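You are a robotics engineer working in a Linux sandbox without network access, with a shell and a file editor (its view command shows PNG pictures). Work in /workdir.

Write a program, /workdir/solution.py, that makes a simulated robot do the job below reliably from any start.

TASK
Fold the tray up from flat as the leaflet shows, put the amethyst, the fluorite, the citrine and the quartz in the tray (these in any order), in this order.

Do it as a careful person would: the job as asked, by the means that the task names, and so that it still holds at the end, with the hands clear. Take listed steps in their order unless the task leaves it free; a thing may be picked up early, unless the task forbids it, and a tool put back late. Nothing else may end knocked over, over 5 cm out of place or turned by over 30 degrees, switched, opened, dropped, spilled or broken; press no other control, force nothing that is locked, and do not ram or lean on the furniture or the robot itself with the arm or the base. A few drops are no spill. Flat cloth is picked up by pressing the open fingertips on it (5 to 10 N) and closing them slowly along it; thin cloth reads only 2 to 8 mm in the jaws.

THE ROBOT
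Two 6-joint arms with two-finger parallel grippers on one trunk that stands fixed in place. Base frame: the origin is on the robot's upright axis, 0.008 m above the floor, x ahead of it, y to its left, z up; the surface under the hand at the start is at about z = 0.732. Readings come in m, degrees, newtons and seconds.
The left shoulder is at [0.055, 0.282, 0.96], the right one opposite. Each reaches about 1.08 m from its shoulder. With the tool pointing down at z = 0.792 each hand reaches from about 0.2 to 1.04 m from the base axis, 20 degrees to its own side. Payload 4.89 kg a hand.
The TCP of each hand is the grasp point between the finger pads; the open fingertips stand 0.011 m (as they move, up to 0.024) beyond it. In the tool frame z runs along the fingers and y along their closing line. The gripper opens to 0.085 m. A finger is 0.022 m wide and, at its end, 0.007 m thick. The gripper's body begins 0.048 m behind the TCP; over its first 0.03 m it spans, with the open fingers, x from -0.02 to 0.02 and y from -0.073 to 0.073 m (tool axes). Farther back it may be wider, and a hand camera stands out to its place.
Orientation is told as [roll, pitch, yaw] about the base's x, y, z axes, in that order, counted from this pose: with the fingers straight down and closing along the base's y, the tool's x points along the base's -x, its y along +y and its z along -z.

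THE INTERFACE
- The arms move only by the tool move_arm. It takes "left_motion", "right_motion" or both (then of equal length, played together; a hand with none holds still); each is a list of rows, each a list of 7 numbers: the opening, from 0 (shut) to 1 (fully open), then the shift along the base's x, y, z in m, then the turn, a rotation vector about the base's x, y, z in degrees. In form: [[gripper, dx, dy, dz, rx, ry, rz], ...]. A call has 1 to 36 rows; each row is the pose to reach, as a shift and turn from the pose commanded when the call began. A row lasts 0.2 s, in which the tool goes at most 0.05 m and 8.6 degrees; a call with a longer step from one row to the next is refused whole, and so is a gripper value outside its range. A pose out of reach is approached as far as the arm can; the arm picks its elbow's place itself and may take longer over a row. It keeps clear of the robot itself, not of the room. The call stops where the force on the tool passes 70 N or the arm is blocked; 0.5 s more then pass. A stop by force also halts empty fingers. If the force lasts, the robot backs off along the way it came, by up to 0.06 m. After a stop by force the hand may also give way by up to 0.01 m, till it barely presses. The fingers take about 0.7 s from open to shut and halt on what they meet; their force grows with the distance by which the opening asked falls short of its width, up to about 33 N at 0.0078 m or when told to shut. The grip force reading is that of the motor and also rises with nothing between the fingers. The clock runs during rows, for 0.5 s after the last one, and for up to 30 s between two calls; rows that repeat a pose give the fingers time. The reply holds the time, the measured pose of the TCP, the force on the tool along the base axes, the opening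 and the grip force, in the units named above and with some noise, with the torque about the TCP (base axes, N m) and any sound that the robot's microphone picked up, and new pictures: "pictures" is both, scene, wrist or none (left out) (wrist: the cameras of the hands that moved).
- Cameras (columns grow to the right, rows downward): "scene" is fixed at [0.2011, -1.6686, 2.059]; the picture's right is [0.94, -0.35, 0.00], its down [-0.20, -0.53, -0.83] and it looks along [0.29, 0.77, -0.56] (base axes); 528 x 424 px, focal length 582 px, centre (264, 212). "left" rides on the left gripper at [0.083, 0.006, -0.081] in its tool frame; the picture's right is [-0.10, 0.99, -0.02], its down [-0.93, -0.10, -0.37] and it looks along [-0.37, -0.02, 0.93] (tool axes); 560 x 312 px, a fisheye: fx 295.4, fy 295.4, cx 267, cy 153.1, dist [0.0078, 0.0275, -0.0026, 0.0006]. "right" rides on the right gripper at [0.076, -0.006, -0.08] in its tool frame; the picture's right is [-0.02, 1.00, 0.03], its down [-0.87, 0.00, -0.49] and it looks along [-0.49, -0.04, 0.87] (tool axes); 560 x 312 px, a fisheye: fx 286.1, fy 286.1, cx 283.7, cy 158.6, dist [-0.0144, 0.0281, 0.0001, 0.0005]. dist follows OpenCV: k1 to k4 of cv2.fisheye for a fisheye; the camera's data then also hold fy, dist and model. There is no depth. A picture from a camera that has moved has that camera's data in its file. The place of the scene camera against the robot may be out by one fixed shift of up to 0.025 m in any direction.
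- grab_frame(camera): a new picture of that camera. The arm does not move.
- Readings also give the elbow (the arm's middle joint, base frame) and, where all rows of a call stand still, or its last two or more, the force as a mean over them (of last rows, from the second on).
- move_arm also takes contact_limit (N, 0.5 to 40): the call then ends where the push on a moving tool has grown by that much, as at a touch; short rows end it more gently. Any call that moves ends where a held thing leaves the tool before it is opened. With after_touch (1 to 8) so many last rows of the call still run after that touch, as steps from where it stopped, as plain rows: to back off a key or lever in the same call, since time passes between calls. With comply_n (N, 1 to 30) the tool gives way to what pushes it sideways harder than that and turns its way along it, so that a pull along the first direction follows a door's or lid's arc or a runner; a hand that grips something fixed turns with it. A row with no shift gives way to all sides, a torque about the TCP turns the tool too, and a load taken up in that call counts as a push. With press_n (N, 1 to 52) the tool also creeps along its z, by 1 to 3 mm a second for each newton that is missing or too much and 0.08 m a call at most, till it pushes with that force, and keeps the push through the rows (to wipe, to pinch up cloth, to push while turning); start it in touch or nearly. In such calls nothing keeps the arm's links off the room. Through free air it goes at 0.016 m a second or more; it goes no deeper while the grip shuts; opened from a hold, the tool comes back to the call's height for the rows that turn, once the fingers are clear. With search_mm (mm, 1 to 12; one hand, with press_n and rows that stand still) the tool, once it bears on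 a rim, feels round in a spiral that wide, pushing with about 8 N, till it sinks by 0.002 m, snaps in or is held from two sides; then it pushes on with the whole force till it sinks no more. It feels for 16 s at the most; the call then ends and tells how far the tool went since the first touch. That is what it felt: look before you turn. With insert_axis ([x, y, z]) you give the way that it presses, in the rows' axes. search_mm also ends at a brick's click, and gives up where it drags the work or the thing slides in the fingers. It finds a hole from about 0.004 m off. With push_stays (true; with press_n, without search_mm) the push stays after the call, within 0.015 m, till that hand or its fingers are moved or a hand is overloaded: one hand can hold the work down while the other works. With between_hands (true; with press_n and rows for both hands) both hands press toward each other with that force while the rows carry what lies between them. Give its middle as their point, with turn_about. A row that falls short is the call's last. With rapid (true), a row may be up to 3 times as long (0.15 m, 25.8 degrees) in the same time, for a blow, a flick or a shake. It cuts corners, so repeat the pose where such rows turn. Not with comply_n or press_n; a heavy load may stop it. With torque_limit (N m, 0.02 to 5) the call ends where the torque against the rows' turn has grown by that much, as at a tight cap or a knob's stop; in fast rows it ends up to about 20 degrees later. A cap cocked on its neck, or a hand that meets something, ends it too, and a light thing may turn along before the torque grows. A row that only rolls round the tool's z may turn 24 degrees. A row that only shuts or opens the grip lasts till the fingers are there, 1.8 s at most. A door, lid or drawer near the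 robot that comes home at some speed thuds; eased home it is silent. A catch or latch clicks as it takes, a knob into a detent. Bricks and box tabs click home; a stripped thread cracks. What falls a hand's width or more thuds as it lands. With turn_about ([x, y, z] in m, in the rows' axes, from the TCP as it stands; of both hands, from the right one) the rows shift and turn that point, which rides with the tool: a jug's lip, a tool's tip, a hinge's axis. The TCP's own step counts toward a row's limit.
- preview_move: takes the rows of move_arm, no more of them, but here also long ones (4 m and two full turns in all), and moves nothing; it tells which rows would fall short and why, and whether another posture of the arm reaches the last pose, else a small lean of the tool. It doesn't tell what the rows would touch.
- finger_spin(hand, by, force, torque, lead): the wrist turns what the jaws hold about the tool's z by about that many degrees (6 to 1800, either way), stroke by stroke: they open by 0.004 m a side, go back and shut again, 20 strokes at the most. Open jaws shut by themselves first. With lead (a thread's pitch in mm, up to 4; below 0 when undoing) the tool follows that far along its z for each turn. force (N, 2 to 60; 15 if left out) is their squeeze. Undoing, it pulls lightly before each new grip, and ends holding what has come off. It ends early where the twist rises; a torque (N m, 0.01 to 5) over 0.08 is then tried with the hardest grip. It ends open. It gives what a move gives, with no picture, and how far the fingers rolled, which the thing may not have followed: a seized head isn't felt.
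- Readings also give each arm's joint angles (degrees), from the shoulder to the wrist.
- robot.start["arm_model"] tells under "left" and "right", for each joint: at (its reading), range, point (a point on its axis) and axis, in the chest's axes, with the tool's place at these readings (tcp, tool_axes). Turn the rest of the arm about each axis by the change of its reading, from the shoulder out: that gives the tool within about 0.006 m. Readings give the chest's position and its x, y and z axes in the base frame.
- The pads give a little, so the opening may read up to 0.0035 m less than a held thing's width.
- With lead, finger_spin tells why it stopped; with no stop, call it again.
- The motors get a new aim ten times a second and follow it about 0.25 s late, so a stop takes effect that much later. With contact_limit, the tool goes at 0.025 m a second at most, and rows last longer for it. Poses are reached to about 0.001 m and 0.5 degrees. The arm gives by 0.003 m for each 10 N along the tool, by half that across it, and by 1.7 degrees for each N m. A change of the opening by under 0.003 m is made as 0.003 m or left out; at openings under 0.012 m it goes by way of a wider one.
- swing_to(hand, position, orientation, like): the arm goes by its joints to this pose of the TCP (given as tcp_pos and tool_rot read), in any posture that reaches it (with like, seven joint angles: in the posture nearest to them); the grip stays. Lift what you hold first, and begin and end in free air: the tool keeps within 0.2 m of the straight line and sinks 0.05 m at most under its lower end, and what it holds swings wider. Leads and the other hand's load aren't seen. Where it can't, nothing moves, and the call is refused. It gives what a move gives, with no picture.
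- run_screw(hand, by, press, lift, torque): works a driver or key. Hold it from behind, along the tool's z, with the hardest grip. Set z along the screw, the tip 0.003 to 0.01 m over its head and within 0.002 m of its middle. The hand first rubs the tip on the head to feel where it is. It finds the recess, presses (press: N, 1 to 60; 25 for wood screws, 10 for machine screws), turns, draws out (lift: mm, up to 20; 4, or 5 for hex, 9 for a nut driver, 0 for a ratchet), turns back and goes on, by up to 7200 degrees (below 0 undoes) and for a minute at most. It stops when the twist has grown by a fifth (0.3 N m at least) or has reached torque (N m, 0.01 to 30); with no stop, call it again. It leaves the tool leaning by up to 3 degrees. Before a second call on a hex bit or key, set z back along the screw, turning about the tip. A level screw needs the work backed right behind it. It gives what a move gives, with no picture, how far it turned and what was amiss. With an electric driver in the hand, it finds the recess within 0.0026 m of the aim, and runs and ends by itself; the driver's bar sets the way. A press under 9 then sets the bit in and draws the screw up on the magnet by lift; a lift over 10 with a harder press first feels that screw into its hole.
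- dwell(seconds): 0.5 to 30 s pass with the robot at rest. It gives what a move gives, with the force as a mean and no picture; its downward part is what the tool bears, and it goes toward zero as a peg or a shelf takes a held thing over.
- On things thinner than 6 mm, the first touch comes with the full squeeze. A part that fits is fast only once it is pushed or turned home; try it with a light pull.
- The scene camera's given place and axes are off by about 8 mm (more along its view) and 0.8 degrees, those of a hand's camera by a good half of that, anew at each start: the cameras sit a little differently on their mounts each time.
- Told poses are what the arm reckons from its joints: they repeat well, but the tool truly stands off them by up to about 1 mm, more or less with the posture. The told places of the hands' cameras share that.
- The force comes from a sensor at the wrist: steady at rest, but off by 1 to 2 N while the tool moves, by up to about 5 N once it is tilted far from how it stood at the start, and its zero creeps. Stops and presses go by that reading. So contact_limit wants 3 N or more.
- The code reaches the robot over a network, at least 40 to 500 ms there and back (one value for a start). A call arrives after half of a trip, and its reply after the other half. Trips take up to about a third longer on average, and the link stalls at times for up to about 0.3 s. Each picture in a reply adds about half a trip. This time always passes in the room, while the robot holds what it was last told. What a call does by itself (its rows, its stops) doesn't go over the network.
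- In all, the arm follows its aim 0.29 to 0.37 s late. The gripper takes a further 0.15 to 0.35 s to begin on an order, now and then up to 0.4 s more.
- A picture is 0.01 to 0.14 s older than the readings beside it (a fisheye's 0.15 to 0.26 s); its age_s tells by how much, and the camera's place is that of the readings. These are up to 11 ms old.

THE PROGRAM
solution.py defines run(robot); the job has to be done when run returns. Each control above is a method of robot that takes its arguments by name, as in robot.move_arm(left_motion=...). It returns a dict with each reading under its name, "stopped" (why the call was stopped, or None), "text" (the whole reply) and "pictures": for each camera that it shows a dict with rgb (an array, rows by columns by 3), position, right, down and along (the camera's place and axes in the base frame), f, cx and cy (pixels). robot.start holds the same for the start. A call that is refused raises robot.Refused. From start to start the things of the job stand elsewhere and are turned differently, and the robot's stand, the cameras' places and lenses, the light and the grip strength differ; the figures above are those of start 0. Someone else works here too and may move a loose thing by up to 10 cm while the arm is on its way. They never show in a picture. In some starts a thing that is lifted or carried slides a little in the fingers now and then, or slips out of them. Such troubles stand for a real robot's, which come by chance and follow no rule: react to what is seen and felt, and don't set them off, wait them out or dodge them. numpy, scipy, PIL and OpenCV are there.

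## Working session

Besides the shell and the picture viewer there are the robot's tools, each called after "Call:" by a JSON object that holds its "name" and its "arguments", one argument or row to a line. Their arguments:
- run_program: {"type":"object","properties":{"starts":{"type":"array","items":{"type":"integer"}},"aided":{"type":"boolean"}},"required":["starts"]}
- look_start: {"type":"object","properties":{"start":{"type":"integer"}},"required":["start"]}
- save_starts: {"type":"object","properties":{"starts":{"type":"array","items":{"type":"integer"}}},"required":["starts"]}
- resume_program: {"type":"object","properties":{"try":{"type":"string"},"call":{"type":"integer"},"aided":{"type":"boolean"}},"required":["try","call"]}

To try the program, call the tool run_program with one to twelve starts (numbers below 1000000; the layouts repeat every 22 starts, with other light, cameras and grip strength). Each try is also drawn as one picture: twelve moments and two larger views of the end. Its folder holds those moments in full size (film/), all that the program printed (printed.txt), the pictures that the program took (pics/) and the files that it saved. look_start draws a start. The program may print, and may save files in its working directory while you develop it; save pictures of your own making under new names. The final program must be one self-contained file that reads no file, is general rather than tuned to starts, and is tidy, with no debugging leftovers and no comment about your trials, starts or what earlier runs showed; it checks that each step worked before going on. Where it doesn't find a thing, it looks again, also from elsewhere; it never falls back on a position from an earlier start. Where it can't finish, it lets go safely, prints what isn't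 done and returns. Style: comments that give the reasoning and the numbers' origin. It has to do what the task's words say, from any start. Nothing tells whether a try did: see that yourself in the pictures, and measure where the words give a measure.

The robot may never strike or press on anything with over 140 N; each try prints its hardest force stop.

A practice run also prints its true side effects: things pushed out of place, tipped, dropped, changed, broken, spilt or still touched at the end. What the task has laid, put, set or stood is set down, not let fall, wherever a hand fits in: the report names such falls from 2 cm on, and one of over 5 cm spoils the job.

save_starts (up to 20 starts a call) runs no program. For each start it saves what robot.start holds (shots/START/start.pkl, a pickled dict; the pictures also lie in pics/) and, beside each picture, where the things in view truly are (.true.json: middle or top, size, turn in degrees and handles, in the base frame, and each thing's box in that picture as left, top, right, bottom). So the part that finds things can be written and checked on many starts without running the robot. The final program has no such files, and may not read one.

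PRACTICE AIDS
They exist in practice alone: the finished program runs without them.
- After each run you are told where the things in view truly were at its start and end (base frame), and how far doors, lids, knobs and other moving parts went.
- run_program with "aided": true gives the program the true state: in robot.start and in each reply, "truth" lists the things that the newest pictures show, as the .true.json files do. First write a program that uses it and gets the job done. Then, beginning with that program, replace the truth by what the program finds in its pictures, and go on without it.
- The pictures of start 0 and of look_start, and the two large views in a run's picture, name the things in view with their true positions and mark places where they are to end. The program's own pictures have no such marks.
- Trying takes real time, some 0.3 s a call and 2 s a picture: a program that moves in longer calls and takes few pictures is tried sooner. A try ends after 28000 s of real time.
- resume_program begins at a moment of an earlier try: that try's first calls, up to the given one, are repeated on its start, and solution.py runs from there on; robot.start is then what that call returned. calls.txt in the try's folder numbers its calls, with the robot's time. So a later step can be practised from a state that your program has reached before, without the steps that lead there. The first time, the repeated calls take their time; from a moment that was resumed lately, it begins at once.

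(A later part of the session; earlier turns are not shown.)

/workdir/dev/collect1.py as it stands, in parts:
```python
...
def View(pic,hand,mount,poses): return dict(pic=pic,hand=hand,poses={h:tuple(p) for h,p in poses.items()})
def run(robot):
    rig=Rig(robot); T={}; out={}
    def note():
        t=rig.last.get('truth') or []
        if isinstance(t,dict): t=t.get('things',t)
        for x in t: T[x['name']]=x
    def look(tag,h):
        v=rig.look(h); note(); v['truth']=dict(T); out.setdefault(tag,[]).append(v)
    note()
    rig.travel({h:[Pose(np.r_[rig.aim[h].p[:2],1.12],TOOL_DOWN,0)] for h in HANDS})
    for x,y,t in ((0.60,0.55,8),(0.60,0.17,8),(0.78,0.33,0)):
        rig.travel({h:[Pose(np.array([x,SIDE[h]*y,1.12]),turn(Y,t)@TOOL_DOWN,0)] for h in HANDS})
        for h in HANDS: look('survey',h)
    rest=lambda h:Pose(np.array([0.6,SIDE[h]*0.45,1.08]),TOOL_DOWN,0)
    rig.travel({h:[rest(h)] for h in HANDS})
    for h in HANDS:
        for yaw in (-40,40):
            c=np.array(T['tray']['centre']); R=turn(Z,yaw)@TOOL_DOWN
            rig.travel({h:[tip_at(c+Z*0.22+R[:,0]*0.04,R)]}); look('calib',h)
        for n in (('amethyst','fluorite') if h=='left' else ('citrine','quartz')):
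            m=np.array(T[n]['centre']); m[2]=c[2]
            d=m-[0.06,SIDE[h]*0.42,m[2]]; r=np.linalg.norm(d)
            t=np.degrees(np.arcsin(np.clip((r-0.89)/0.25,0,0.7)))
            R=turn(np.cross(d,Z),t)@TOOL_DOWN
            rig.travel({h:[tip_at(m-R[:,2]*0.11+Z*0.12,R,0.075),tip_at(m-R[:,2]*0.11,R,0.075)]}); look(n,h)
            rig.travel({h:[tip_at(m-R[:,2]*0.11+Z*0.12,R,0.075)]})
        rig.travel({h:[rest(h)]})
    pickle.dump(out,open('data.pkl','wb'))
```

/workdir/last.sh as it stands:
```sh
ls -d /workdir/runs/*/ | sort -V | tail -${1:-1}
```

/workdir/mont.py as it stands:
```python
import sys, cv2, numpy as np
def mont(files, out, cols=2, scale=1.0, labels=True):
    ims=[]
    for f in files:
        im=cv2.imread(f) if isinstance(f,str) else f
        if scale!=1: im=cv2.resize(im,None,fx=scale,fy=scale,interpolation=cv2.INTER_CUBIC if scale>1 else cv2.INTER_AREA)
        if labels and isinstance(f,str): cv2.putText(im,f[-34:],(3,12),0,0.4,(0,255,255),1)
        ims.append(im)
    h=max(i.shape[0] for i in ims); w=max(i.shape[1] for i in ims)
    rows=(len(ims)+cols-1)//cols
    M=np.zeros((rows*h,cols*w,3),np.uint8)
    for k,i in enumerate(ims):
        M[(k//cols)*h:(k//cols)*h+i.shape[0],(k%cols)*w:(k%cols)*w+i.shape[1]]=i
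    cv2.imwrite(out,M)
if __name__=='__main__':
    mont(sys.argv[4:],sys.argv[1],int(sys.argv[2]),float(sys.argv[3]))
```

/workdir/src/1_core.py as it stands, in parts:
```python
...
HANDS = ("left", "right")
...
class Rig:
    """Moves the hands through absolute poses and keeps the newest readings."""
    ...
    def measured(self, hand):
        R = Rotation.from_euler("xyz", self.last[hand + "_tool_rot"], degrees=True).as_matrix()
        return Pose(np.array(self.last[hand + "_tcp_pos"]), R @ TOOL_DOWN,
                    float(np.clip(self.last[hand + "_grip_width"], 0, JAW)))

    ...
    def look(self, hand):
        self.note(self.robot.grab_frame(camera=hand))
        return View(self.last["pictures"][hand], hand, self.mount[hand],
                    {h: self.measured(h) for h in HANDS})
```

Call:
{"name": "run_program", "arguments": {
  "starts": [110,111,112,113,114,115,116,117,118,119,120],
  "aided": true
}}

```text
start 110: the program crashed; ended at 5 s after 3 calls; force stops 0; side effects: none; picture: runs/020_start110/film.png
truly, at the start (base frame, m): tray middle [0.842, 0.044, 0.733], turned -106.0 degrees; amethyst middle [0.997, 0.379, 0.753], turned 118.0 degrees; tray inside top [0.846, 0.042, 0.735], turned -106.0 degrees; fluorite middle [0.695, 0.186, 0.754], turned 96.0 degrees; citrine middle [0.824, -0.307, 0.754], turned 114.0 degrees; quartz middle [0.724, -0.272, 0.752], turned 90.0 degrees; tray right inner wall middle [0.791, -0.131, 0.733], turned to 0.0 degrees (shut 90.0, open 0.0); tray right wall top middle [0.799, -0.105, 0.733], turned to 0.0 degrees (shut 90.0, open 0.0); tray right front ear middle [0.718, -0.056, 0.733], turned to 0.0 degrees (shut 90.0, open 0.0); tray right outer wall middle [0.807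, -0.079, 0.733], turned to 0.0 degrees (shut 90.0, open 0.0); mounted finch middle [0.915, -0.512, 0.809], turned -148.0 degrees; tray left front ear middle [0.79, 0.194, 0.733], turned to 0.0 degrees (shut 90.0, open 0.0); tray right back ear middle [0.894, -0.107, 0.733], turned to 0.0 degrees (shut 90.0, open 0.0); tray front wall middle [0.752, 0.069, 0.733], turned to 0.0 degrees (shut 90.0, open 0.0)
truly, at the end (base frame, m): tray middle [0.842, 0.044, 0.733], turned -106.0 degrees; amethyst middle [0.997, 0.379, 0.753], turned 118.0 degrees; tray inside top [0.846, 0.042, 0.735], turned -106.0 degrees; fluorite middle [0.695, 0.186, 0.754], turned 96.0 degrees; citrine middle [0.824, -0.307, 0.754], turned 114.0 degrees; quartz middle [0.724, -0.272, 0.752], turned 90.0 degrees
truly, parts that move: tray right inner wall turns from 90 (shut) to 0 (open) degrees: 0 at the start, 0 to 0 on the way, 0 at the end; tray right wall top turns from 90 (shut) to 0 (open) degrees: 0 at the start, 0 to 0 on the way, 0 at the end; tray right front ear turns from 90 (shut) to 0 (open) degrees: 0 at the start, 0 to 0 on the way, 0 at the end; tray right outer wall turns from 90 (shut) to 0 (open) degrees: 0 at the start, 0 to 0 on the way, 0 at the end; tray left front ear turns from 90 (shut) to 0 (open) degrees: 0 at the start, 0 to 0 on the way, 0 at the end; tray right back ear turns from 90 (shut) to 0 (open) degrees: 0 at the start, 0 to 0 on the way, 0 at the end; tray front wall turns from 90 (shut) to 0 (open) degrees: 0 at the start, 0 to 0 on the way, 0 at the end
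Traceback (most recent call last):
  File "solution.py", line 155, in run
    for h in HANDS: look('survey',h)
                    ~~~~^^^^^^^^^^^^
  File "solution.py", line 150, in look
    v=rig.look(h); note(); v['truth']=dict(T); out.setdefault(tag,[]).append(v)
  File "solution.py", line 140, in look
    {h: self.measured(h) for h in HANDS})
        ~~~~~~~~~~~~~^^^
  File "solution.py", line 66, in measured
    R = Rotation.from_euler("xyz", self.last[hand + "_tool_rot"], degrees=True).as_matrix()
                                   ~~~~~~~~~^^^^^^^^^^^^^^^^^^^^
KeyError: 'left_tool_rot'

start 111: the program crashed; ended at 5 s after 3 calls; force stops 0; side effects: none; picture: runs/020_start111/film.png
truly, at the start (base frame, m): tray middle [0.766, 0.246, 0.737], turned 138.0 degrees; amethyst middle [0.736, 0.575, 0.757], turned 91.0 degrees; tray inside top [0.763, 0.243, 0.738], turned 138.0 degrees; fluorite middle [0.961, 0.454, 0.757], turned 36.0 degrees; citrine middle [0.733, -0.031, 0.757], turned 154.0 degrees; quartz middle [0.828, -0.013, 0.756], turned -130.0 degrees; tray right inner wall middle [0.631, 0.368, 0.737], turned to 0.0 degrees (shut 90.0, open 0.0); tray right wall top middle [0.651, 0.35, 0.737], turned to 0.0 degrees (shut 90.0, open 0.0); tray right outer wall middle [0.671, 0.332, 0.737], turned to 0.0 degrees (shut 90.0, open 0.0); tray right front ear middle [0.731, 0.402, 0.737], turned to 0.0 degrees (shut 90.0, open 0.0); tray right back ear middle [0.607, 0.266, 0.737], turned to 0.0 degrees (shut 90.0, open 0.0); tray left back ear middle [0.801, 0.091, 0.737], turned to 0.0 degrees (shut 90.0, open 0.0); tray front wall middle [0.828, 0.315, 0.737], turned to 0.0 degrees (shut 90.0, open 0.0); tray back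 wall middle [0.703, 0.177, 0.737], turned to 0.0 degrees (shut 90.0, open 0.0); plaster tub middle [0.667, 0.729, 0.785], turned 109.0 degrees; tray left outer wall middle [0.86, 0.161, 0.737], turned to 0.0 degrees (shut 90.0, open 0.0)
truly, at the end (base frame, m): tray middle [0.766, 0.246, 0.737], turned 138.0 degrees; amethyst middle [0.736, 0.575, 0.757], turned 91.0 degrees; tray inside top [0.763, 0.243, 0.738], turned 138.0 degrees; fluorite middle [0.961, 0.454, 0.757], turned 36.0 degrees; citrine middle [0.733, -0.031, 0.757], turned 154.0 degrees; quartz middle [0.828, -0.013, 0.756], turned -130.0 degrees; plaster tub middle [0.667, 0.729, 0.785], turned 109.0 degrees; tray right inner wall middle [0.631, 0.368, 0.737], turned to 0.0 degrees (shut 90.0, open 0.0); tray right front ear middle [0.731, 0.402, 0.737], turned to 0.0 degrees (shut 90.0, open 0.0); tray right wall top middle [0.651, 0.35, 0.737], turned to 0.0 degrees (shut 90.0, open 0.0); tray right outer wall middle [0.671, 0.332, 0.737], turned to 0.0 degrees (shut 90.0, open 0.0)
truly, parts that move: tray right inner wall turns from 90 (shut) to 0 (open) degrees: 0 at the start, 0 to 0 on the way, 0 at the end; tray right wall top turns from 90 (shut) to 0 (open) degrees: 0 at the start, 0 to 0 on the way, 0 at the end; tray right outer wall turns from 90 (shut) to 0 (open) degrees: 0 at the start, 0 to 0 on the way, 0 at the end; tray right front ear turns from 90 (shut) to 0 (open) degrees: 0 at the start, 0 to 0 on the way, 0 at the end; tray right back ear turns from 90 (shut) to 0 (open) degrees: 0 at the start, 0 to 0 on the way, 0 at the end; tray left back ear turns from 90 (shut) to 0 (open) degrees: 0 at the start, 0 to 0 on the way, 0 at the end; tray front wall turns from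 90 (shut) to 0 (open) degrees: 0 at the start, 0 to 0 on the way, 0 at the end; tray back wall turns from 90 (shut) to 0 (open) degrees: 0 at the start, 0 to 0 on the way, 0 at the end
Traceback (most recent call last):
  File "solution.py", line 155, in run
    for h in HANDS: look('survey',h)
                    ~~~~^^^^^^^^^^^^
  File "solution.py", line 150, in look
    v=rig.look(h); note(); v['truth']=dict(T); out.setdefault(tag,[]).append(v)
  File "solution.py", line 140, in look
    {h: self.measured(h) for h in HANDS})
        ~~~~~~~~~~~~~^^^
  File "solution.py", line 66, in measured
    R = Rotation.from_euler("xyz", self.last[hand + "_tool_rot"], degrees=True).as_matrix()
                                   ~~~~~~~~~^^^^^^^^^^^^^^^^^^^^
KeyError: 'left_tool_rot'

start 112: the program crashed; ended at 5 s after 3 calls; force stops 0; side effects: none; picture: runs/020_start112/film.png
truly, at the start (base frame, m): tray middle [0.852, -0.056, 0.743], turned 109.0 degrees; amethyst middle [0.925, 0.287, 0.762], turned 72.0 degrees; tray inside top [0.849, -0.057, 0.744], turned 109.0 degrees; fluorite middle [0.983, 0.077, 0.763], turned -40.0 degrees; citrine middle [0.739, -0.286, 0.765], turned -148.0 degrees; quartz middle [0.727, -0.396, 0.761], turned -17.0 degrees; tray right inner wall middle [0.793, 0.116, 0.743], turned to 0.0 degrees (shut 90.0, open 0.0); tray right back ear middle [0.723, 0.037, 0.743], turned to 0.0 degrees (shut 90.0, open 0.0); tray right wall top middle [0.801, 0.091, 0.743], turned to 0.0 degrees (shut 90.0, open 0.0); tray right outer wall middle [0.81, 0.065, 0.743], turned to 0.0 degrees (shut 90.0, open 0.0); tray right front ear middle [0.896, 0.098, 0.743], turned to 0.0 degrees (shut 90.0, open 0.0); tray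 back wall middle [0.764, -0.086, 0.743], turned to 0.0 degrees (shut 90.0, open 0.0); tray left back ear middle [0.808, -0.209, 0.743], turned to 0.0 degrees (shut 90.0, open 0.0); specimen jar middle [0.825, -0.553, 0.809], turned 153.0 degrees
truly, at the end (base frame, m): tray middle [0.852, -0.056, 0.743], turned 109.0 degrees; amethyst middle [0.925, 0.287, 0.762], turned 72.0 degrees; tray inside top [0.849, -0.057, 0.744], turned 109.0 degrees; fluorite middle [0.983, 0.077, 0.763], turned -40.0 degrees; citrine middle [0.739, -0.286, 0.765], turned -148.0 degrees; quartz middle [0.727, -0.396, 0.761], turned -17.0 degrees; specimen jar middle [0.825, -0.553, 0.809], turned 153.0 degrees
truly, parts that move: tray right inner wall turns from 90 (shut) to 0 (open) degrees: 0 at the start, 0 to 0 on the way, 0 at the end; tray right back ear turns from 90 (shut) to 0 (open) degrees: 0 at the start, 0 to 0 on the way, 0 at the end; tray right wall top turns from 90 (shut) to 0 (open) degrees: 0 at the start, 0 to 0 on the way, 0 at the end; tray right outer wall turns from 90 (shut) to 0 (open) degrees: 0 at the start, 0 to 0 on the way, 0 at the end; tray right front ear turns from 90 (shut) to 0 (open) degrees: 0 at the start, 0 to 0 on the way, 0 at the end; tray back wall turns from 90 (shut) to 0 (open) degrees: 0 at the start, 0 to 0 on the way, 0 at the end; tray left back ear turns from 90 (shut) to 0 (open) degrees: 0 at the start, 0 to 0 on the way, 0 at the end
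Traceback (most recent call last):
  File "solution.py", line 155, in run
    for h in HANDS: look('survey',h)
                    ~~~~^^^^^^^^^^^^
  File "solution.py", line 150, in look
    v=rig.look(h); note(); v['truth']=dict(T); out.setdefault(tag,[]).append(v)
  File "solution.py", line 140, in look
    {h: self.measured(h) for h in HANDS})
        ~~~~~~~~~~~~~^^^
  File "solution.py", line 66, in measured
    R = Rotation.from_euler("xyz", self.last[hand + "_tool_rot"], degrees=True).as_matrix()
                                   ~~~~~~~~~^^^^^^^^^^^^^^^^^^^^
KeyError: 'left_tool_rot'

start 113: the program crashed; ended at 5 s after 3 calls; force stops 0; side effects: none; picture: runs/020_start113/film.png
truly, at the start (base frame, m): tray middle [0.781, 0.079, 0.747], turned -96.0 degrees; amethyst middle [0.774, 0.43, 0.768], turned 24.0 degrees; tray inside top [0.785, 0.079, 0.748], turned -96.0 degrees; fluorite middle [0.867, 0.351, 0.767], turned -156.0 degrees; citrine middle [0.859, -0.192, 0.768], turned 62.0 degrees; quartz middle [0.699, -0.346, 0.766], turned -129.0 degrees; tray right inner wall middle [0.762, -0.102, 0.747], turned to 0.0 degrees (shut 90.0, open 0.0); tray right wall top middle [0.765, -0.075, 0.747], turned to 0.0 degrees (shut 90.0, open 0.0); tray right front ear middle [0.676, -0.041, 0.747], turned to 0.0 degrees (shut 90.0, open 0.0); tray right outer wall middle [0.768, -0.048, 0.747], turned to 0.0 degrees (shut 90.0, open 0.0); tray left front ear middle [0.703, 0.218, 0.747], turned to 0.0 degrees (shut 90.0, open 0.0); tray right back ear middle [0.859, -0.06, 0.747], turned to 0.0 degrees (shut 90.0, open 0.0); tray left inner wall middle [0.8, 0.26, 0.747], turned to 0.0 degrees (shut 90.0, open 0.0);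 tray left wall top middle [0.797, 0.233, 0.747], turned to 0.0 degrees (shut 90.0, open 0.0); tray left outer wall middle [0.794, 0.206, 0.747], turned to 0.0 degrees (shut 90.0, open 0.0); tray front wall middle [0.689, 0.089, 0.747], turned to 0.0 degrees (shut 90.0, open 0.0)
truly, at the end (base frame, m): tray middle [0.781, 0.079, 0.747], turned -96.0 degrees; amethyst middle [0.774, 0.43, 0.768], turned 24.0 degrees; tray inside top [0.785, 0.079, 0.748], turned -96.0 degrees; fluorite middle [0.867, 0.351, 0.767], turned -156.0 degrees; citrine middle [0.859, -0.192, 0.768], turned 62.0 degrees; quartz middle [0.699, -0.346, 0.766], turned -129.0 degrees; mounted finch middle [0.769, 0.64, 0.822], turned 106.0 degrees
truly, parts that move: tray right inner wall turns from 90 (shut) to 0 (open) degrees: 0 at the start, 0 to 0 on the way, 0 at the end; tray right wall top turns from 90 (shut) to 0 (open) degrees: 0 at the start, 0 to 0 on the way, 0 at the end; tray right front ear turns from 90 (shut) to 0 (open) degrees: 0 at the start, 0 to 0 on the way, 0 at the end; tray right outer wall turns from 90 (shut) to 0 (open) degrees: 0 at the start, 0 to 0 on the way, 0 at the end; tray left front ear turns from 90 (shut) to 0 (open) degrees: 0 at the start, 0 to 0 on the way, 0 at the end; tray right back ear turns from 90 (shut) to 0 (open) degrees: 0 at the start, 0 to 0 on the way, 0 at the end; tray left inner wall turns from 90 (shut) to 0 (open) degrees: 0 at the start, 0 to 0 on the way, 0 at the end; tray left wall top turns from 90 (shut) to 0 (open) degrees: 0 at the start, 0 to 0 on the way, 0 at the end
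Traceback (most recent call last):
  File "solution.py", line 155, in run
    for h in HANDS: look('survey',h)
                    ~~~~^^^^^^^^^^^^
  File "solution.py", line 150, in look
    v=rig.look(h); note(); v['truth']=dict(T); out.setdefault(tag,[]).append(v)
  File "solution.py", line 140, in look
    {h: self.measured(h) for h in HANDS})
        ~~~~~~~~~~~~~^^^
  File "solution.py", line 66, in measured
    R = Rotation.from_euler("xyz", self.last[hand + "_tool_rot"], degrees=True).as_matrix()
                                   ~~~~~~~~~^^^^^^^^^^^^^^^^^^^^
KeyError: 'left_tool_rot'

start 114: the program crashed; ended at 5 s after 3 calls; force stops 0; side effects: none; picture: runs/020_start114/film.png
truly, at the start (base frame, m): tray middle [0.788, -0.093, 0.746], turned 81.0 degrees; amethyst middle [1.011, 0.222, 0.768], turned 131.0 degrees; tray inside top [0.784, -0.093, 0.748], turned 81.0 degrees; fluorite middle [0.834, 0.25, 0.769], turned -133.0 degrees; citrine middle [0.706, -0.409, 0.768], turned 65.0 degrees; quartz middle [0.984, -0.117, 0.765], turned -99.0 degrees; tray left inner wall middle [0.759, -0.273, 0.746], turned to 0.0 degrees (shut 90.0, open 0.0); tray left wall top middle [0.764, -0.246, 0.746], turned to 0.0 degrees (shut 90.0, open 0.0); tray left back ear middle [0.677, -0.207, 0.746], turned to 0.0 degrees (shut 90.0, open 0.0); tray left outer wall middle [0.768, -0.219, 0.746], turned to 0.0 degrees (shut 90.0, open 0.0); tray left front ear middle [0.858, -0.237, 0.746], turned to 0.0 degrees (shut 90.0, open 0.0); tray right back ear middle [0.719, 0.05, 0.746], turned to 0.0 degrees (shut 90.0, open 0.0); tray back wall middle [0.696, -0.078, 0.746], turned to 0.0 degrees (shut 90.0, open 0.0); tray right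 inner wall middle [0.817, 0.086, 0.746], turned to 0.0 degrees (shut 90.0, open 0.0); tray right wall top middle [0.813, 0.06, 0.746], turned to 0.0 degrees (shut 90.0, open 0.0); tray right outer wall middle [0.809, 0.033, 0.746], turned to 0.0 degrees (shut 90.0, open 0.0)
truly, at the end (base frame, m): tray middle [0.788, -0.093, 0.746], turned 81.0 degrees; amethyst middle [1.011, 0.222, 0.768], turned 131.0 degrees; tray inside top [0.784, -0.093, 0.748], turned 81.0 degrees; fluorite middle [0.834, 0.25, 0.769], turned -133.0 degrees; citrine middle [0.706, -0.409, 0.768], turned 65.0 degrees; quartz middle [0.984, -0.117, 0.765], turned -99.0 degrees
truly, parts that move: tray left inner wall turns from 90 (shut) to 0 (open) degrees: 0 at the start, 0 to 0 on the way, 0 at the end; tray left wall top turns from 90 (shut) to 0 (open) degrees: 0 at the start, 0 to 0 on the way, 0 at the end; tray left back ear turns from 90 (shut) to 0 (open) degrees: 0 at the start, 0 to 0 on the way, 0 at the end; tray left outer wall turns from 90 (shut) to 0 (open) degrees: 0 at the start, 0 to 0 on the way, 0 at the end; tray left front ear turns from 90 (shut) to 0 (open) degrees: 0 at the start, 0 to 0 on the way, 0 at the end; tray right back ear turns from 90 (shut) to 0 (open) degrees: 0 at the start, 0 to 0 on the way, 0 at the end; tray back wall turns from 90 (shut) to 0 (open) degrees: 0 at the start, 0 to 0 on the way, 0 at the end; tray right inner wall turns from 90 (shut) to 0 (open) degrees: 0 at the start, 0 to 0 on the way, 0 at the end
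Traceback (most recent call last):
  File "solution.py", line 155, in run
    for h in HANDS: look('survey',h)
                    ~~~~^^^^^^^^^^^^
  File "solution.py", line 150, in look
    v=rig.look(h); note(); v['truth']=dict(T); out.setdefault(tag,[]).append(v)
  File "solution.py", line 140, in look
    {h: self.measured(h) for h in HANDS})
        ~~~~~~~~~~~~~^^^
  File "solution.py", line 66, in measured
    R = Rotation.from_euler("xyz", self.last[hand + "_tool_rot"], degrees=True).as_matrix()
                                   ~~~~~~~~~^^^^^^^^^^^^^^^^^^^^
KeyError: 'left_tool_rot'

start 115: the program crashed; ended at 5 s after 3 calls; force stops 0; side effects: none; picture: runs/020_start115/film.png
truly, at the start (base frame, m): tray middle [0.792, 0.1, 0.743], turned 72.0 degrees; amethyst middle [0.722, 0.368, 0.764], turned -5.0 degrees; tray inside top [0.788, 0.101, 0.745], turned 72.0 degrees; fluorite middle [1.001, 0.417, 0.765], turned -143.0 degrees; citrine middle [0.769, -0.189, 0.765], turned 40.0 degrees; quartz middle [0.724, -0.323, 0.762], turned -162.0 degrees; tray left inner wall middle [0.735, -0.073, 0.743], turned to 0.0 degrees (shut 90.0, open 0.0); tray left wall top middle [0.744, -0.047, 0.743], turned to 0.0 degrees (shut 90.0, open 0.0); tray left outer wall middle [0.752, -0.021, 0.743], turned to 0.0 degrees (shut 90.0, open 0.0); tray left front ear middle [0.838, -0.053, 0.743], turned to 0.0 degrees (shut 90.0, open 0.0); tray left back ear middle [0.664, 0.005, 0.743], turned to 0.0 degrees (shut 90.0, open 0.0); tray right back ear middle [0.746, 0.253, 0.743], turned to 0.0 degrees (shut 90.0, open 0.0); mounted jay middle [0.949, -0.434, 0.848], turned -50.0 degrees; tray back wall middle [0.704, 0.129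, 0.743], turned to 0.0 degrees (shut 90.0, open 0.0); tray right wall top middle [0.841, 0.247, 0.743], turned to 0.0 degrees (shut 90.0, open 0.0); tray right inner wall middle [0.849, 0.272, 0.743], turned to 0.0 degrees (shut 90.0, open 0.0)
truly, at the end (base frame, m): tray middle [0.792, 0.1, 0.743], turned 72.0 degrees; amethyst middle [0.722, 0.368, 0.764], turned -5.0 degrees; tray inside top [0.788, 0.101, 0.745], turned 72.0 degrees; fluorite middle [1.001, 0.417, 0.765], turned -143.0 degrees; citrine middle [0.769, -0.189, 0.765], turned 40.0 degrees; quartz middle [0.724, -0.323, 0.762], turned -162.0 degrees; book middle [0.907, 0.63, 0.848], turned -37.0 degrees
truly, parts that move: tray left inner wall turns from 90 (shut) to 0 (open) degrees: 0 at the start, 0 to 0 on the way, 0 at the end; tray left wall top turns from 90 (shut) to 0 (open) degrees: 0 at the start, 0 to 0 on the way, 0 at the end; tray left outer wall turns from 90 (shut) to 0 (open) degrees: 0 at the start, 0 to 0 on the way, 0 at the end; tray left front ear turns from 90 (shut) to 0 (open) degrees: 0 at the start, 0 to 0 on the way, 0 at the end; tray left back ear turns from 90 (shut) to 0 (open) degrees: 0 at the start, 0 to 0 on the way, 0 at the end; tray right back ear turns from 90 (shut) to 0 (open) degrees: 0 at the start, 0 to 0 on the way, 0 at the end; tray back wall turns from 90 (shut) to 0 (open) degrees: 0 at the start, 0 to 0 on the way, 0 at the end; tray right wall top turns from 90 (shut) to 0 (open) degrees: 0 at the start, 0 to 0 on the way, 0 at the end
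Traceback (most recent call last):
  File "solution.py", line 155, in run
    for h in HANDS: look('survey',h)
                    ~~~~^^^^^^^^^^^^
  File "solution.py", line 150, in look
    v=rig.look(h); note(); v['truth']=dict(T); out.setdefault(tag,[]).append(v)
  File "solution.py", line 140, in look
    {h: self.measured(h) for h in HANDS})
        ~~~~~~~~~~~~~^^^
  File "solution.py", line 66, in measured
    R = Rotation.from_euler("xyz", self.last[hand + "_tool_rot"], degrees=True).as_matrix()
                                   ~~~~~~~~~^^^^^^^^^^^^^^^^^^^^
KeyError: 'left_tool_rot'

start 116: the program crashed; ended at 5 s after 3 calls; force stops 0; side effects: none; picture: runs/020_start116/film.png
truly, at the start (base frame, m): tray middle [0.789, 0.076, 0.748], turned -60.0 degrees; amethyst middle [0.945, 0.324, 0.767], turned -27.0 degrees; tray inside top [0.792, 0.078, 0.75], turned -60.0 degrees; fluorite middle [0.679, 0.388, 0.768], turned 169.0 degrees; citrine middle [0.817, -0.268, 0.767], turned 57.0 degrees; quartz middle [0.665, -0.124, 0.767], turned -89.0 degrees; tray left inner wall middle [0.698, 0.234, 0.748], turned to 0.0 degrees (shut 90.0, open 0.0); tray left wall top middle [0.712, 0.21, 0.748], turned to 0.0 degrees (shut 90.0, open 0.0); tray left outer wall middle [0.725, 0.187, 0.748], turned to 0.0 degrees (shut 90.0, open 0.0); tray left front ear middle [0.644, 0.143, 0.748], turned to 0.0 degrees (shut 90.0, open 0.0); tray left back ear middle [0.803, 0.235, 0.748], turned to 0.0 degrees (shut 90.0, open 0.0); specimen jar middle [0.645, -0.389, 0.818], turned -121.0 degrees; tray front wall middle [0.708, 0.03, 0.748], turned to 0.0 degrees (shut 90.0, open 0.0); tray right front ear middle [0.774, -0.083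, 0.748], turned to 0.0 degrees (shut 90.0, open 0.0); tray back wall middle [0.87, 0.123, 0.748], turned to 0.0 degrees (shut 90.0, open 0.0); tray right outer wall middle [0.852, -0.034, 0.748], turned to 0.0 degrees (shut 90.0, open 0.0)
truly, at the end (base frame, m): tray middle [0.789, 0.076, 0.748], turned -60.0 degrees; amethyst middle [0.945, 0.324, 0.767], turned -27.0 degrees; tray inside top [0.792, 0.078, 0.75], turned -60.0 degrees; fluorite middle [0.679, 0.388, 0.768], turned 169.0 degrees; citrine middle [0.817, -0.268, 0.767], turned 57.0 degrees; quartz middle [0.665, -0.124, 0.767], turned -89.0 degrees; specimen jar middle [0.645, -0.389, 0.818], turned -121.0 degrees
truly, parts that move: tray left inner wall turns from 90 (shut) to 0 (open) degrees: 0 at the start, 0 to 0 on the way, 0 at the end; tray left wall top turns from 90 (shut) to 0 (open) degrees: 0 at the start, 0 to 0 on the way, 0 at the end; tray left outer wall turns from 90 (shut) to 0 (open) degrees: 0 at the start, 0 to 0 on the way, 0 at the end; tray left front ear turns from 90 (shut) to 0 (open) degrees: 0 at the start, 0 to 0 on the way, 0 at the end; tray left back ear turns from 90 (shut) to 0 (open) degrees: 0 at the start, 0 to 0 on the way, 0 at the end; tray front wall turns from 90 (shut) to 0 (open) degrees: 0 at the start, 0 to 0 on the way, 0 at the end; tray right front ear turns from 90 (shut) to 0 (open) degrees: 0 at the start, 0 to 0 on the way, 0 at the end; tray back wall turns from 90 (shut) to 0 (open) degrees: 0 at the start, 0 to 0 on the way, 0 at the end
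Traceback (most recent call last):
  File "solution.py", line 155, in run
    for h in HANDS: look('survey',h)
                    ~~~~^^^^^^^^^^^^
  File "solution.py", line 150, in look
    v=rig.look(h); note(); v['truth']=dict(T); out.setdefault(tag,[]).append(v)
  File "solution.py", line 140, in look
    {h: self.measured(h) for h in HANDS})
        ~~~~~~~~~~~~~^^^
  File "solution.py", line 66, in measured
    R = Rotation.from_euler("xyz", self.last[hand + "_tool_rot"], degrees=True).as_matrix()
                                   ~~~~~~~~~^^^^^^^^^^^^^^^^^^^^
KeyError: 'left_tool_rot'

start 117: the program crashed; ended at 5 s after 3 calls; force stops 0; side effects: none; picture: runs/020_start117/film.png
truly, at the start (base frame, m): tray middle [0.751, 0.037, 0.747], turned -129.0 degrees; amethyst middle [0.908, 0.243, 0.767], turned 69.0 degrees; tray inside top [0.754, 0.034, 0.748], turned -129.0 degrees; fluorite middle [0.905, 0.332, 0.768], turned 129.0 degrees; citrine middle [0.816, -0.336, 0.766], turned -18.0 degrees; quartz middle [0.685, -0.204, 0.767], turned 43.0 degrees; tray right inner wall middle [0.637, -0.105, 0.747], turned to 0.0 degrees (shut 90.0, open 0.0); tray right wall top middle [0.654, -0.084, 0.747], turned to 0.0 degrees (shut 90.0, open 0.0); tray right front ear middle [0.598, -0.007, 0.747], turned to 0.0 degrees (shut 90.0, open 0.0); tray right outer wall middle [0.671, -0.062, 0.747], turned to 0.0 degrees (shut 90.0, open 0.0); tray right back ear middle [0.74, -0.122, 0.747], turned to 0.0 degrees (shut 90.0, open 0.0); tray front wall middle [0.679, 0.095, 0.747], turned to 0.0 degrees (shut 90.0, open 0.0); tray left front ear middle [0.762, 0.196, 0.747], turned to 0.0 degrees (shut 90.0, open 0.0);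 tray back wall middle [0.824, -0.022, 0.747], turned to 0.0 degrees (shut 90.0, open 0.0)
truly, at the end (base frame, m): tray middle [0.751, 0.037, 0.747], turned -129.0 degrees; amethyst middle [0.908, 0.243, 0.767], turned 69.0 degrees; tray inside top [0.754, 0.034, 0.748], turned -129.0 degrees; fluorite middle [0.905, 0.332, 0.768], turned 129.0 degrees; citrine middle [0.816, -0.336, 0.766], turned -18.0 degrees; quartz middle [0.685, -0.204, 0.767], turned 43.0 degrees; mounted finch middle [0.756, -0.479, 0.822], turned -95.0 degrees
truly, parts that move: tray right inner wall turns from 90 (shut) to 0 (open) degrees: 0 at the start, 0 to 0 on the way, 0 at the end; tray right wall top turns from 90 (shut) to 0 (open) degrees: 0 at the start, 0 to 0 on the way, 0 at the end; tray right front ear turns from 90 (shut) to 0 (open) degrees: 0 at the start, 0 to 0 on the way, 0 at the end; tray right outer wall turns from 90 (shut) to 0 (open) degrees: 0 at the start, 0 to 0 on the way, 0 at the end; tray right back ear turns from 90 (shut) to 0 (open) degrees: 0 at the start, 0 to 0 on the way, 0 at the end; tray front wall turns from 90 (shut) to 0 (open) degrees: 0 at the start, 0 to 0 on the way, 0 at the end; tray left front ear turns from 90 (shut) to 0 (open) degrees: 0 at the start, 0 to 0 on the way, 0 at the end; tray back wall turns from 90 (shut) to 0 (open) degrees: 0 at the start, 0 to 0 on the way, 0 at the end
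Traceback (most recent call last):
  File "solution.py", line 155, in run
    for h in HANDS: look('survey',h)
                    ~~~~^^^^^^^^^^^^
  File "solution.py", line 150, in look
    v=rig.look(h); note(); v['truth']=dict(T); out.setdefault(tag,[]).append(v)
  File "solution.py", line 140, in look
    {h: self.measured(h) for h in HANDS})
        ~~~~~~~~~~~~~^^^
  File "solution.py", line 66, in measured
    R = Rotation.from_euler("xyz", self.last[hand + "_tool_rot"], degrees=True).as_matrix()
                                   ~~~~~~~~~^^^^^^^^^^^^^^^^^^^^
KeyError: 'left_tool_rot'

start 118: the program crashed; ended at 5 s after 3 calls; force stops 0; side effects: none; picture: runs/020_start118/film.png
truly, at the start (base frame, m): tray middle [0.824, 0.177, 0.746], turned -131.0 degrees; amethyst middle [0.77, 0.46, 0.767], turned -87.0 degrees; tray inside top [0.827, 0.175, 0.747], turned -131.0 degrees; fluorite middle [1.054, 0.434, 0.766], turned 9.0 degrees; citrine middle [0.878, -0.221, 0.767], turned 102.0 degrees; quartz middle [0.94, -0.102, 0.765], turned -91.0 degrees; tray right inner wall middle [0.706, 0.039, 0.746], turned to 0.0 degrees (shut 90.0, open 0.0); tray right wall top middle [0.723, 0.06, 0.746], turned to 0.0 degrees (shut 90.0, open 0.0); tray right outer wall middle [0.741, 0.081, 0.746], turned to 0.0 degrees (shut 90.0, open 0.0); tray right front ear middle [0.67, 0.138, 0.746], turned to 0.0 degrees (shut 90.0, open 0.0); tray right back ear middle [0.809, 0.019, 0.746], turned to 0.0 degrees (shut 90.0, open 0.0); tray front wall middle [0.754, 0.238, 0.746], turned to 0.0 degrees (shut 90.0, open 0.0)
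truly, at the end (base frame, m): tray middle [0.824, 0.177, 0.746], turned -131.0 degrees; amethyst middle [0.77, 0.46, 0.767], turned -87.0 degrees; tray inside top [0.827, 0.175, 0.747], turned -131.0 degrees; fluorite middle [1.054, 0.434, 0.766], turned 9.0 degrees; citrine middle [0.878, -0.221, 0.767], turned 102.0 degrees; quartz middle [0.94, -0.102, 0.765], turned -91.0 degrees
truly, parts that move: tray right inner wall turns from 90 (shut) to 0 (open) degrees: 0 at the start, 0 to 0 on the way, 0 at the end; tray right wall top turns from 90 (shut) to 0 (open) degrees: 0 at the start, 0 to 0 on the way, 0 at the end; tray right outer wall turns from 90 (shut) to 0 (open) degrees: 0 at the start, 0 to 0 on the way, 0 at the end; tray right front ear turns from 90 (shut) to 0 (open) degrees: 0 at the start, 0 to 0 on the way, 0 at the end; tray right back ear turns from 90 (shut) to 0 (open) degrees: 0 at the start, 0 to 0 on the way, 0 at the end; tray front wall turns from 90 (shut) to 0 (open) degrees: 0 at the start, 0 to 0 on the way, 0 at the end
Traceback (most recent call last):
  File "solution.py", line 155, in run
    for h in HANDS: look('survey',h)
                    ~~~~^^^^^^^^^^^^
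  File "solution.py", line 150, in look
    v=rig.look(h); note(); v['truth']=dict(T); out.setdefault(tag,[]).append(v)
  File "solution.py", line 140, in look
    {h: self.measured(h) for h in HANDS})
        ~~~~~~~~~~~~~^^^
  File "solution.py", line 66, in measured
    R = Rotation.from_euler("xyz", self.last[hand + "_tool_rot"], degrees=True).as_matrix()
                                   ~~~~~~~~~^^^^^^^^^^^^^^^^^^^^
KeyError: 'left_tool_rot'

start 119: the program crashed; ended at 6 s after 3 calls; force stops 0; side effects: none; picture: runs/020_start119/film.png
truly, at the start (base frame, m): tray middle [0.777, -0.077, 0.751], turned -52.0 degrees; amethyst middle [0.806, 0.358, 0.77], turned 31.0 degrees; tray inside top [0.78, -0.074, 0.752], turned -52.0 degrees; fluorite middle [0.829, 0.229, 0.77], turned 92.0 degrees; citrine middle [0.977, -0.43, 0.77], turned -128.0 degrees; quartz middle [0.963, -0.327, 0.769], turned 170.0 degrees; tray left inner wall middle [0.664, 0.066, 0.751], turned to 0.0 degrees (shut 90.0, open 0.0); tray left wall top middle [0.681, 0.045, 0.751], turned to 0.0 degrees (shut 90.0, open 0.0); tray left outer wall middle [0.698, 0.023, 0.751], turned to 0.0 degrees (shut 90.0, open 0.0); tray left front ear middle [0.624, -0.031, 0.751], turned to 0.0 degrees (shut 90.0, open 0.0); tray left back ear middle [0.768, 0.083, 0.751], turned to 0.0 degrees (shut 90.0, open 0.0)
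truly, at the end (base frame, m): tray middle [0.777, -0.077, 0.751], turned -52.0 degrees; amethyst middle [0.806, 0.358, 0.77], turned 31.0 degrees; tray inside top [0.78, -0.074, 0.752], turned -52.0 degrees; fluorite middle [0.829, 0.229, 0.77], turned 92.0 degrees; citrine middle [0.977, -0.43, 0.77], turned -128.0 degrees; quartz middle [0.963, -0.327, 0.769], turned 170.0 degrees; specimen jar middle [0.919, -0.59, 0.817], turned -146.0 degrees
truly, parts that move: tray left inner wall turns from 90 (shut) to 0 (open) degrees: 0 at the start, 0 to 0 on the way, 0 at the end; tray left wall top turns from 90 (shut) to 0 (open) degrees: 0 at the start, 0 to 0 on the way, 0 at the end; tray left outer wall turns from 90 (shut) to 0 (open) degrees: 0 at the start, 0 to 0 on the way, 0 at the end; tray left front ear turns from 90 (shut) to 0 (open) degrees: 0 at the start, 0 to 0 on the way, 0 at the end; tray left back ear turns from 90 (shut) to 0 (open) degrees: 0 at the start, 0 to 0 on the way, 0 at the end
Traceback (most recent call last):
  File "solution.py", line 155, in run
    for h in HANDS: look('survey',h)
                    ~~~~^^^^^^^^^^^^
  File "solution.py", line 150, in look
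    v=rig.look(h); note(); v['truth']=dict(T); out.setdefault(tag,[]).append(v)
  File "solution.py", line 140, in look
    {h: self.measured(h) for h in HANDS})
        ~~~~~~~~~~~~~^^^
  File "solution.py", line 66, in measured
    R = Rotation.from_euler("xyz", self.last[hand + "_tool_rot"], degrees=True).as_matrix()
                                   ~~~~~~~~~^^^^^^^^^^^^^^^^^^^^
KeyError: 'left_tool_rot'

start 120: the program crashed; ended at 5 s after 3 calls; force stops 0; side effects: none; picture: runs/020_start120/film.png
truly, at the start (base frame, m): tray middle [0.835, 0.101, 0.75], turned -124.0 degrees; amethyst middle [0.778, 0.308, 0.769], turned 37.0 degrees; tray inside top [0.839, 0.099, 0.752], turned -124.0 degrees; fluorite middle [0.886, 0.434, 0.772], turned -64.0 degrees; citrine middle [0.783, -0.386, 0.772], turned -111.0 degrees; quartz middle [0.945, -0.156, 0.768], turned -22.0 degrees; tray left front ear middle [0.833, 0.261, 0.75], turned to 0.0 degrees (shut 90.0, open 0.0); tray front wall middle [0.758, 0.154, 0.75], turned to 0.0 degrees (shut 90.0, open 0.0); tray left outer wall middle [0.907, 0.207, 0.75], turned to 0.0 degrees (shut 90.0, open 0.0); tray left wall top middle [0.922, 0.23, 0.75], turned to 0.0 degrees (shut 90.0, open 0.0); tray left inner wall middle [0.937, 0.252, 0.75], turned to 0.0 degrees (shut 90.0, open 0.0); tray right front ear middle [0.686, 0.045, 0.75], turned to 0.0 degrees (shut 90.0, open 0.0); tray right inner wall middle [0.733, -0.049, 0.75], turned to 0.0 degrees (shut 90.0, open 0.0); tray right wall top middle [0.749, -0.027, 0.75], turned to 0.0 degrees (shut 90.0, open 0.0); tray right outer wall middle [0.764, -0.004, 0.75], turned to 0.0 degrees (shut 90.0, open 0.0); tray left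 back ear middle [0.985, 0.158, 0.75], turned to 0.0 degrees (shut 90.0, open 0.0)
truly, at the end (base frame, m): tray middle [0.835, 0.101, 0.75], turned -124.0 degrees; amethyst middle [0.778, 0.308, 0.769], turned 37.0 degrees; tray inside top [0.839, 0.099, 0.752], turned -124.0 degrees; fluorite middle [0.886, 0.434, 0.772], turned -64.0 degrees; citrine middle [0.783, -0.386, 0.772], turned -111.0 degrees; quartz middle [0.945, -0.156, 0.768], turned -22.0 degrees; bark perch log middle [0.938, -0.545, 0.857], turned 175.0 degrees
truly, parts that move: tray left front ear turns from 90 (shut) to 0 (open) degrees: 0 at the start, 0 to 0 on the way, 0 at the end; tray front wall turns from 90 (shut) to 0 (open) degrees: 0 at the start, 0 to 0 on the way, 0 at the end; tray left outer wall turns from 90 (shut) to 0 (open) degrees: 0 at the start, 0 to 0 on the way, 0 at the end; tray left wall top turns from 90 (shut) to 0 (open) degrees: 0 at the start, 0 to 0 on the way, 0 at the end; tray left inner wall turns from 90 (shut) to 0 (open) degrees: 0 at the start, 0 to 0 on the way, 0 at the end; tray right front ear turns from 90 (shut) to 0 (open) degrees: 0 at the start, 0 to 0 on the way, 0 at the end; tray right inner wall turns from 90 (shut) to 0 (open) degrees: 0 at the start, 0 to 0 on the way, 0 at the end; tray right wall top turns from 90 (shut) to 0 (open) degrees: 0 at the start, 0 to 0 on the way, 0 at the end
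Traceback (most recent call last):
  File "solution.py", line 155, in run
    for h in HANDS: look('survey',h)
                    ~~~~^^^^^^^^^^^^
  File "solution.py", line 150, in look
    v=rig.look(h); note(); v['truth']=dict(T); out.setdefault(tag,[]).append(v)
  File "solution.py", line 140, in look
    {h: self.measured(h) for h in HANDS})
        ~~~~~~~~~~~~~^^^
  File "solution.py", line 66, in measured
    R = Rotation.from_euler("xyz", self.last[hand + "_tool_rot"], degrees=True).as_matrix()
                                   ~~~~~~~~~^^^^^^^^^^^^^^^^^^^^
KeyError: 'left_tool_rot'
```

```bash
cd /workdir && python3 - <<'E'
s=open('src/1_core.py').read()
s=s.replace('''        self.note(self.robot.grab_frame(camera=hand))
        return View(self.last["pictures"][hand], hand, self.mount[hand],
                    {h: self.measured(h) for h in HANDS})''','''        picture = self.robot.grab_frame(camera=hand)["pictures"][hand]
        return View(picture, hand, self.mount[hand], {h: self.measured(h) for h in HANDS})''')
open('src/1_core.py','w').write(s)
s=open('dev/collect1.py').read()
s=s.replace('''    rig=Rig(robot); T={}; out={}
    def note():
        t=rig.last.get('truth') or []''','''    rig=Rig(robot); T={}; out={}; L=[robot.start]; gf=robot.grab_frame
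    class W:
        def __getattr__(s,k): return getattr(robot,k)
        def grab_frame(s,**k): L[0]=gf(**k); return L[0]
    rig.robot=W()
    def note():
        t=L[0].get('truth') or []''')
open('dev/collect1.py','w').write(s)
E
cat src/1_core.py dev/collect1.py > solution.py
```

```text
(no output)
```

Call:
{"name": "run_program", "arguments": {
  "starts": [118],
  "aided": true
}}

```text
start 118: the program ran to its end; ended at 49 s after 33 calls; force stops 0; side effects: none; picture: runs/021_start118/film.png
truly, at the start (base frame, m): tray middle [0.824, 0.177, 0.746], turned -131.0 degrees; amethyst middle [0.77, 0.46, 0.767], turned -87.0 degrees; tray inside top [0.827, 0.175, 0.747], turned -131.0 degrees; fluorite middle [1.054, 0.434, 0.766], turned 9.0 degrees; citrine middle [0.878, -0.221, 0.767], turned 102.0 degrees; quartz middle [0.94, -0.102, 0.765], turned -91.0 degrees; tray right inner wall middle [0.706, 0.039, 0.746], turned to 0.0 degrees (shut 90.0, open 0.0); tray right wall top middle [0.723, 0.06, 0.746], turned to 0.0 degrees (shut 90.0, open 0.0); tray right outer wall middle [0.741, 0.081, 0.746], turned to 0.0 degrees (shut 90.0, open 0.0); tray right front ear middle [0.67, 0.138, 0.746], turned to 0.0 degrees (shut 90.0, open 0.0); tray right back ear middle [0.809, 0.019, 0.746], turned to 0.0 degrees (shut 90.0, open 0.0); tray front wall middle [0.754, 0.238, 0.746], turned to 0.0 degrees (shut 90.0, open 0.0)
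truly, at the end (base frame, m): tray middle [0.824, 0.177, 0.746], turned -131.0 degrees; amethyst middle [0.77, 0.46, 0.767], turned -87.0 degrees; tray inside top [0.827, 0.175, 0.747], turned -131.0 degrees; fluorite middle [1.054, 0.434, 0.766], turned 9.0 degrees; citrine middle [0.878, -0.221, 0.767], turned 102.0 degrees; quartz middle [0.94, -0.102, 0.765], turned -91.0 degrees; tray front wall middle [0.754, 0.238, 0.746], turned to 0.0 degrees (shut 90.0, open 0.0); tray left front ear middle [0.84, 0.336, 0.746], turned to 0.0 degrees (shut 90.0, open 0.0)
truly, parts that move: tray right inner wall turns from 90 (shut) to 0 (open) degrees: 0 at the start, 0 to 0 on the way, 0 at the end; tray right wall top turns from 90 (shut) to 0 (open) degrees: 0 at the start, 0 to 0 on the way, 0 at the end; tray right outer wall turns from 90 (shut) to 0 (open) degrees: 0 at the start, 0 to 0 on the way, 0 at the end; tray right front ear turns from 90 (shut) to 0 (open) degrees: 0 at the start, 0 to 0 on the way, 0 at the end; tray right back ear turns from 90 (shut) to 0 (open) degrees: 0 at the start, 0 to 0 on the way, 0 at the end; tray front wall turns from 90 (shut) to 0 (open) degrees: 0 at the start, 0 to 0 on the way, 0 at the end; tray left front ear turns from 90 (shut) to 0 (open) degrees: 0 at the start, 0 to 0 on the way, 0 at the end; tray left outer wall turns from 90 (shut) to 0 (open) degrees: 0 at the start, 0 to 0 on the way, 0 at the end
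```

```bash
cd /workdir; d=$(./last.sh); python3 mont.py tmp/m.png 3 1.1 $(ls $d/pics/*.png | grep -v 000_)
```

```text
(no output)
```

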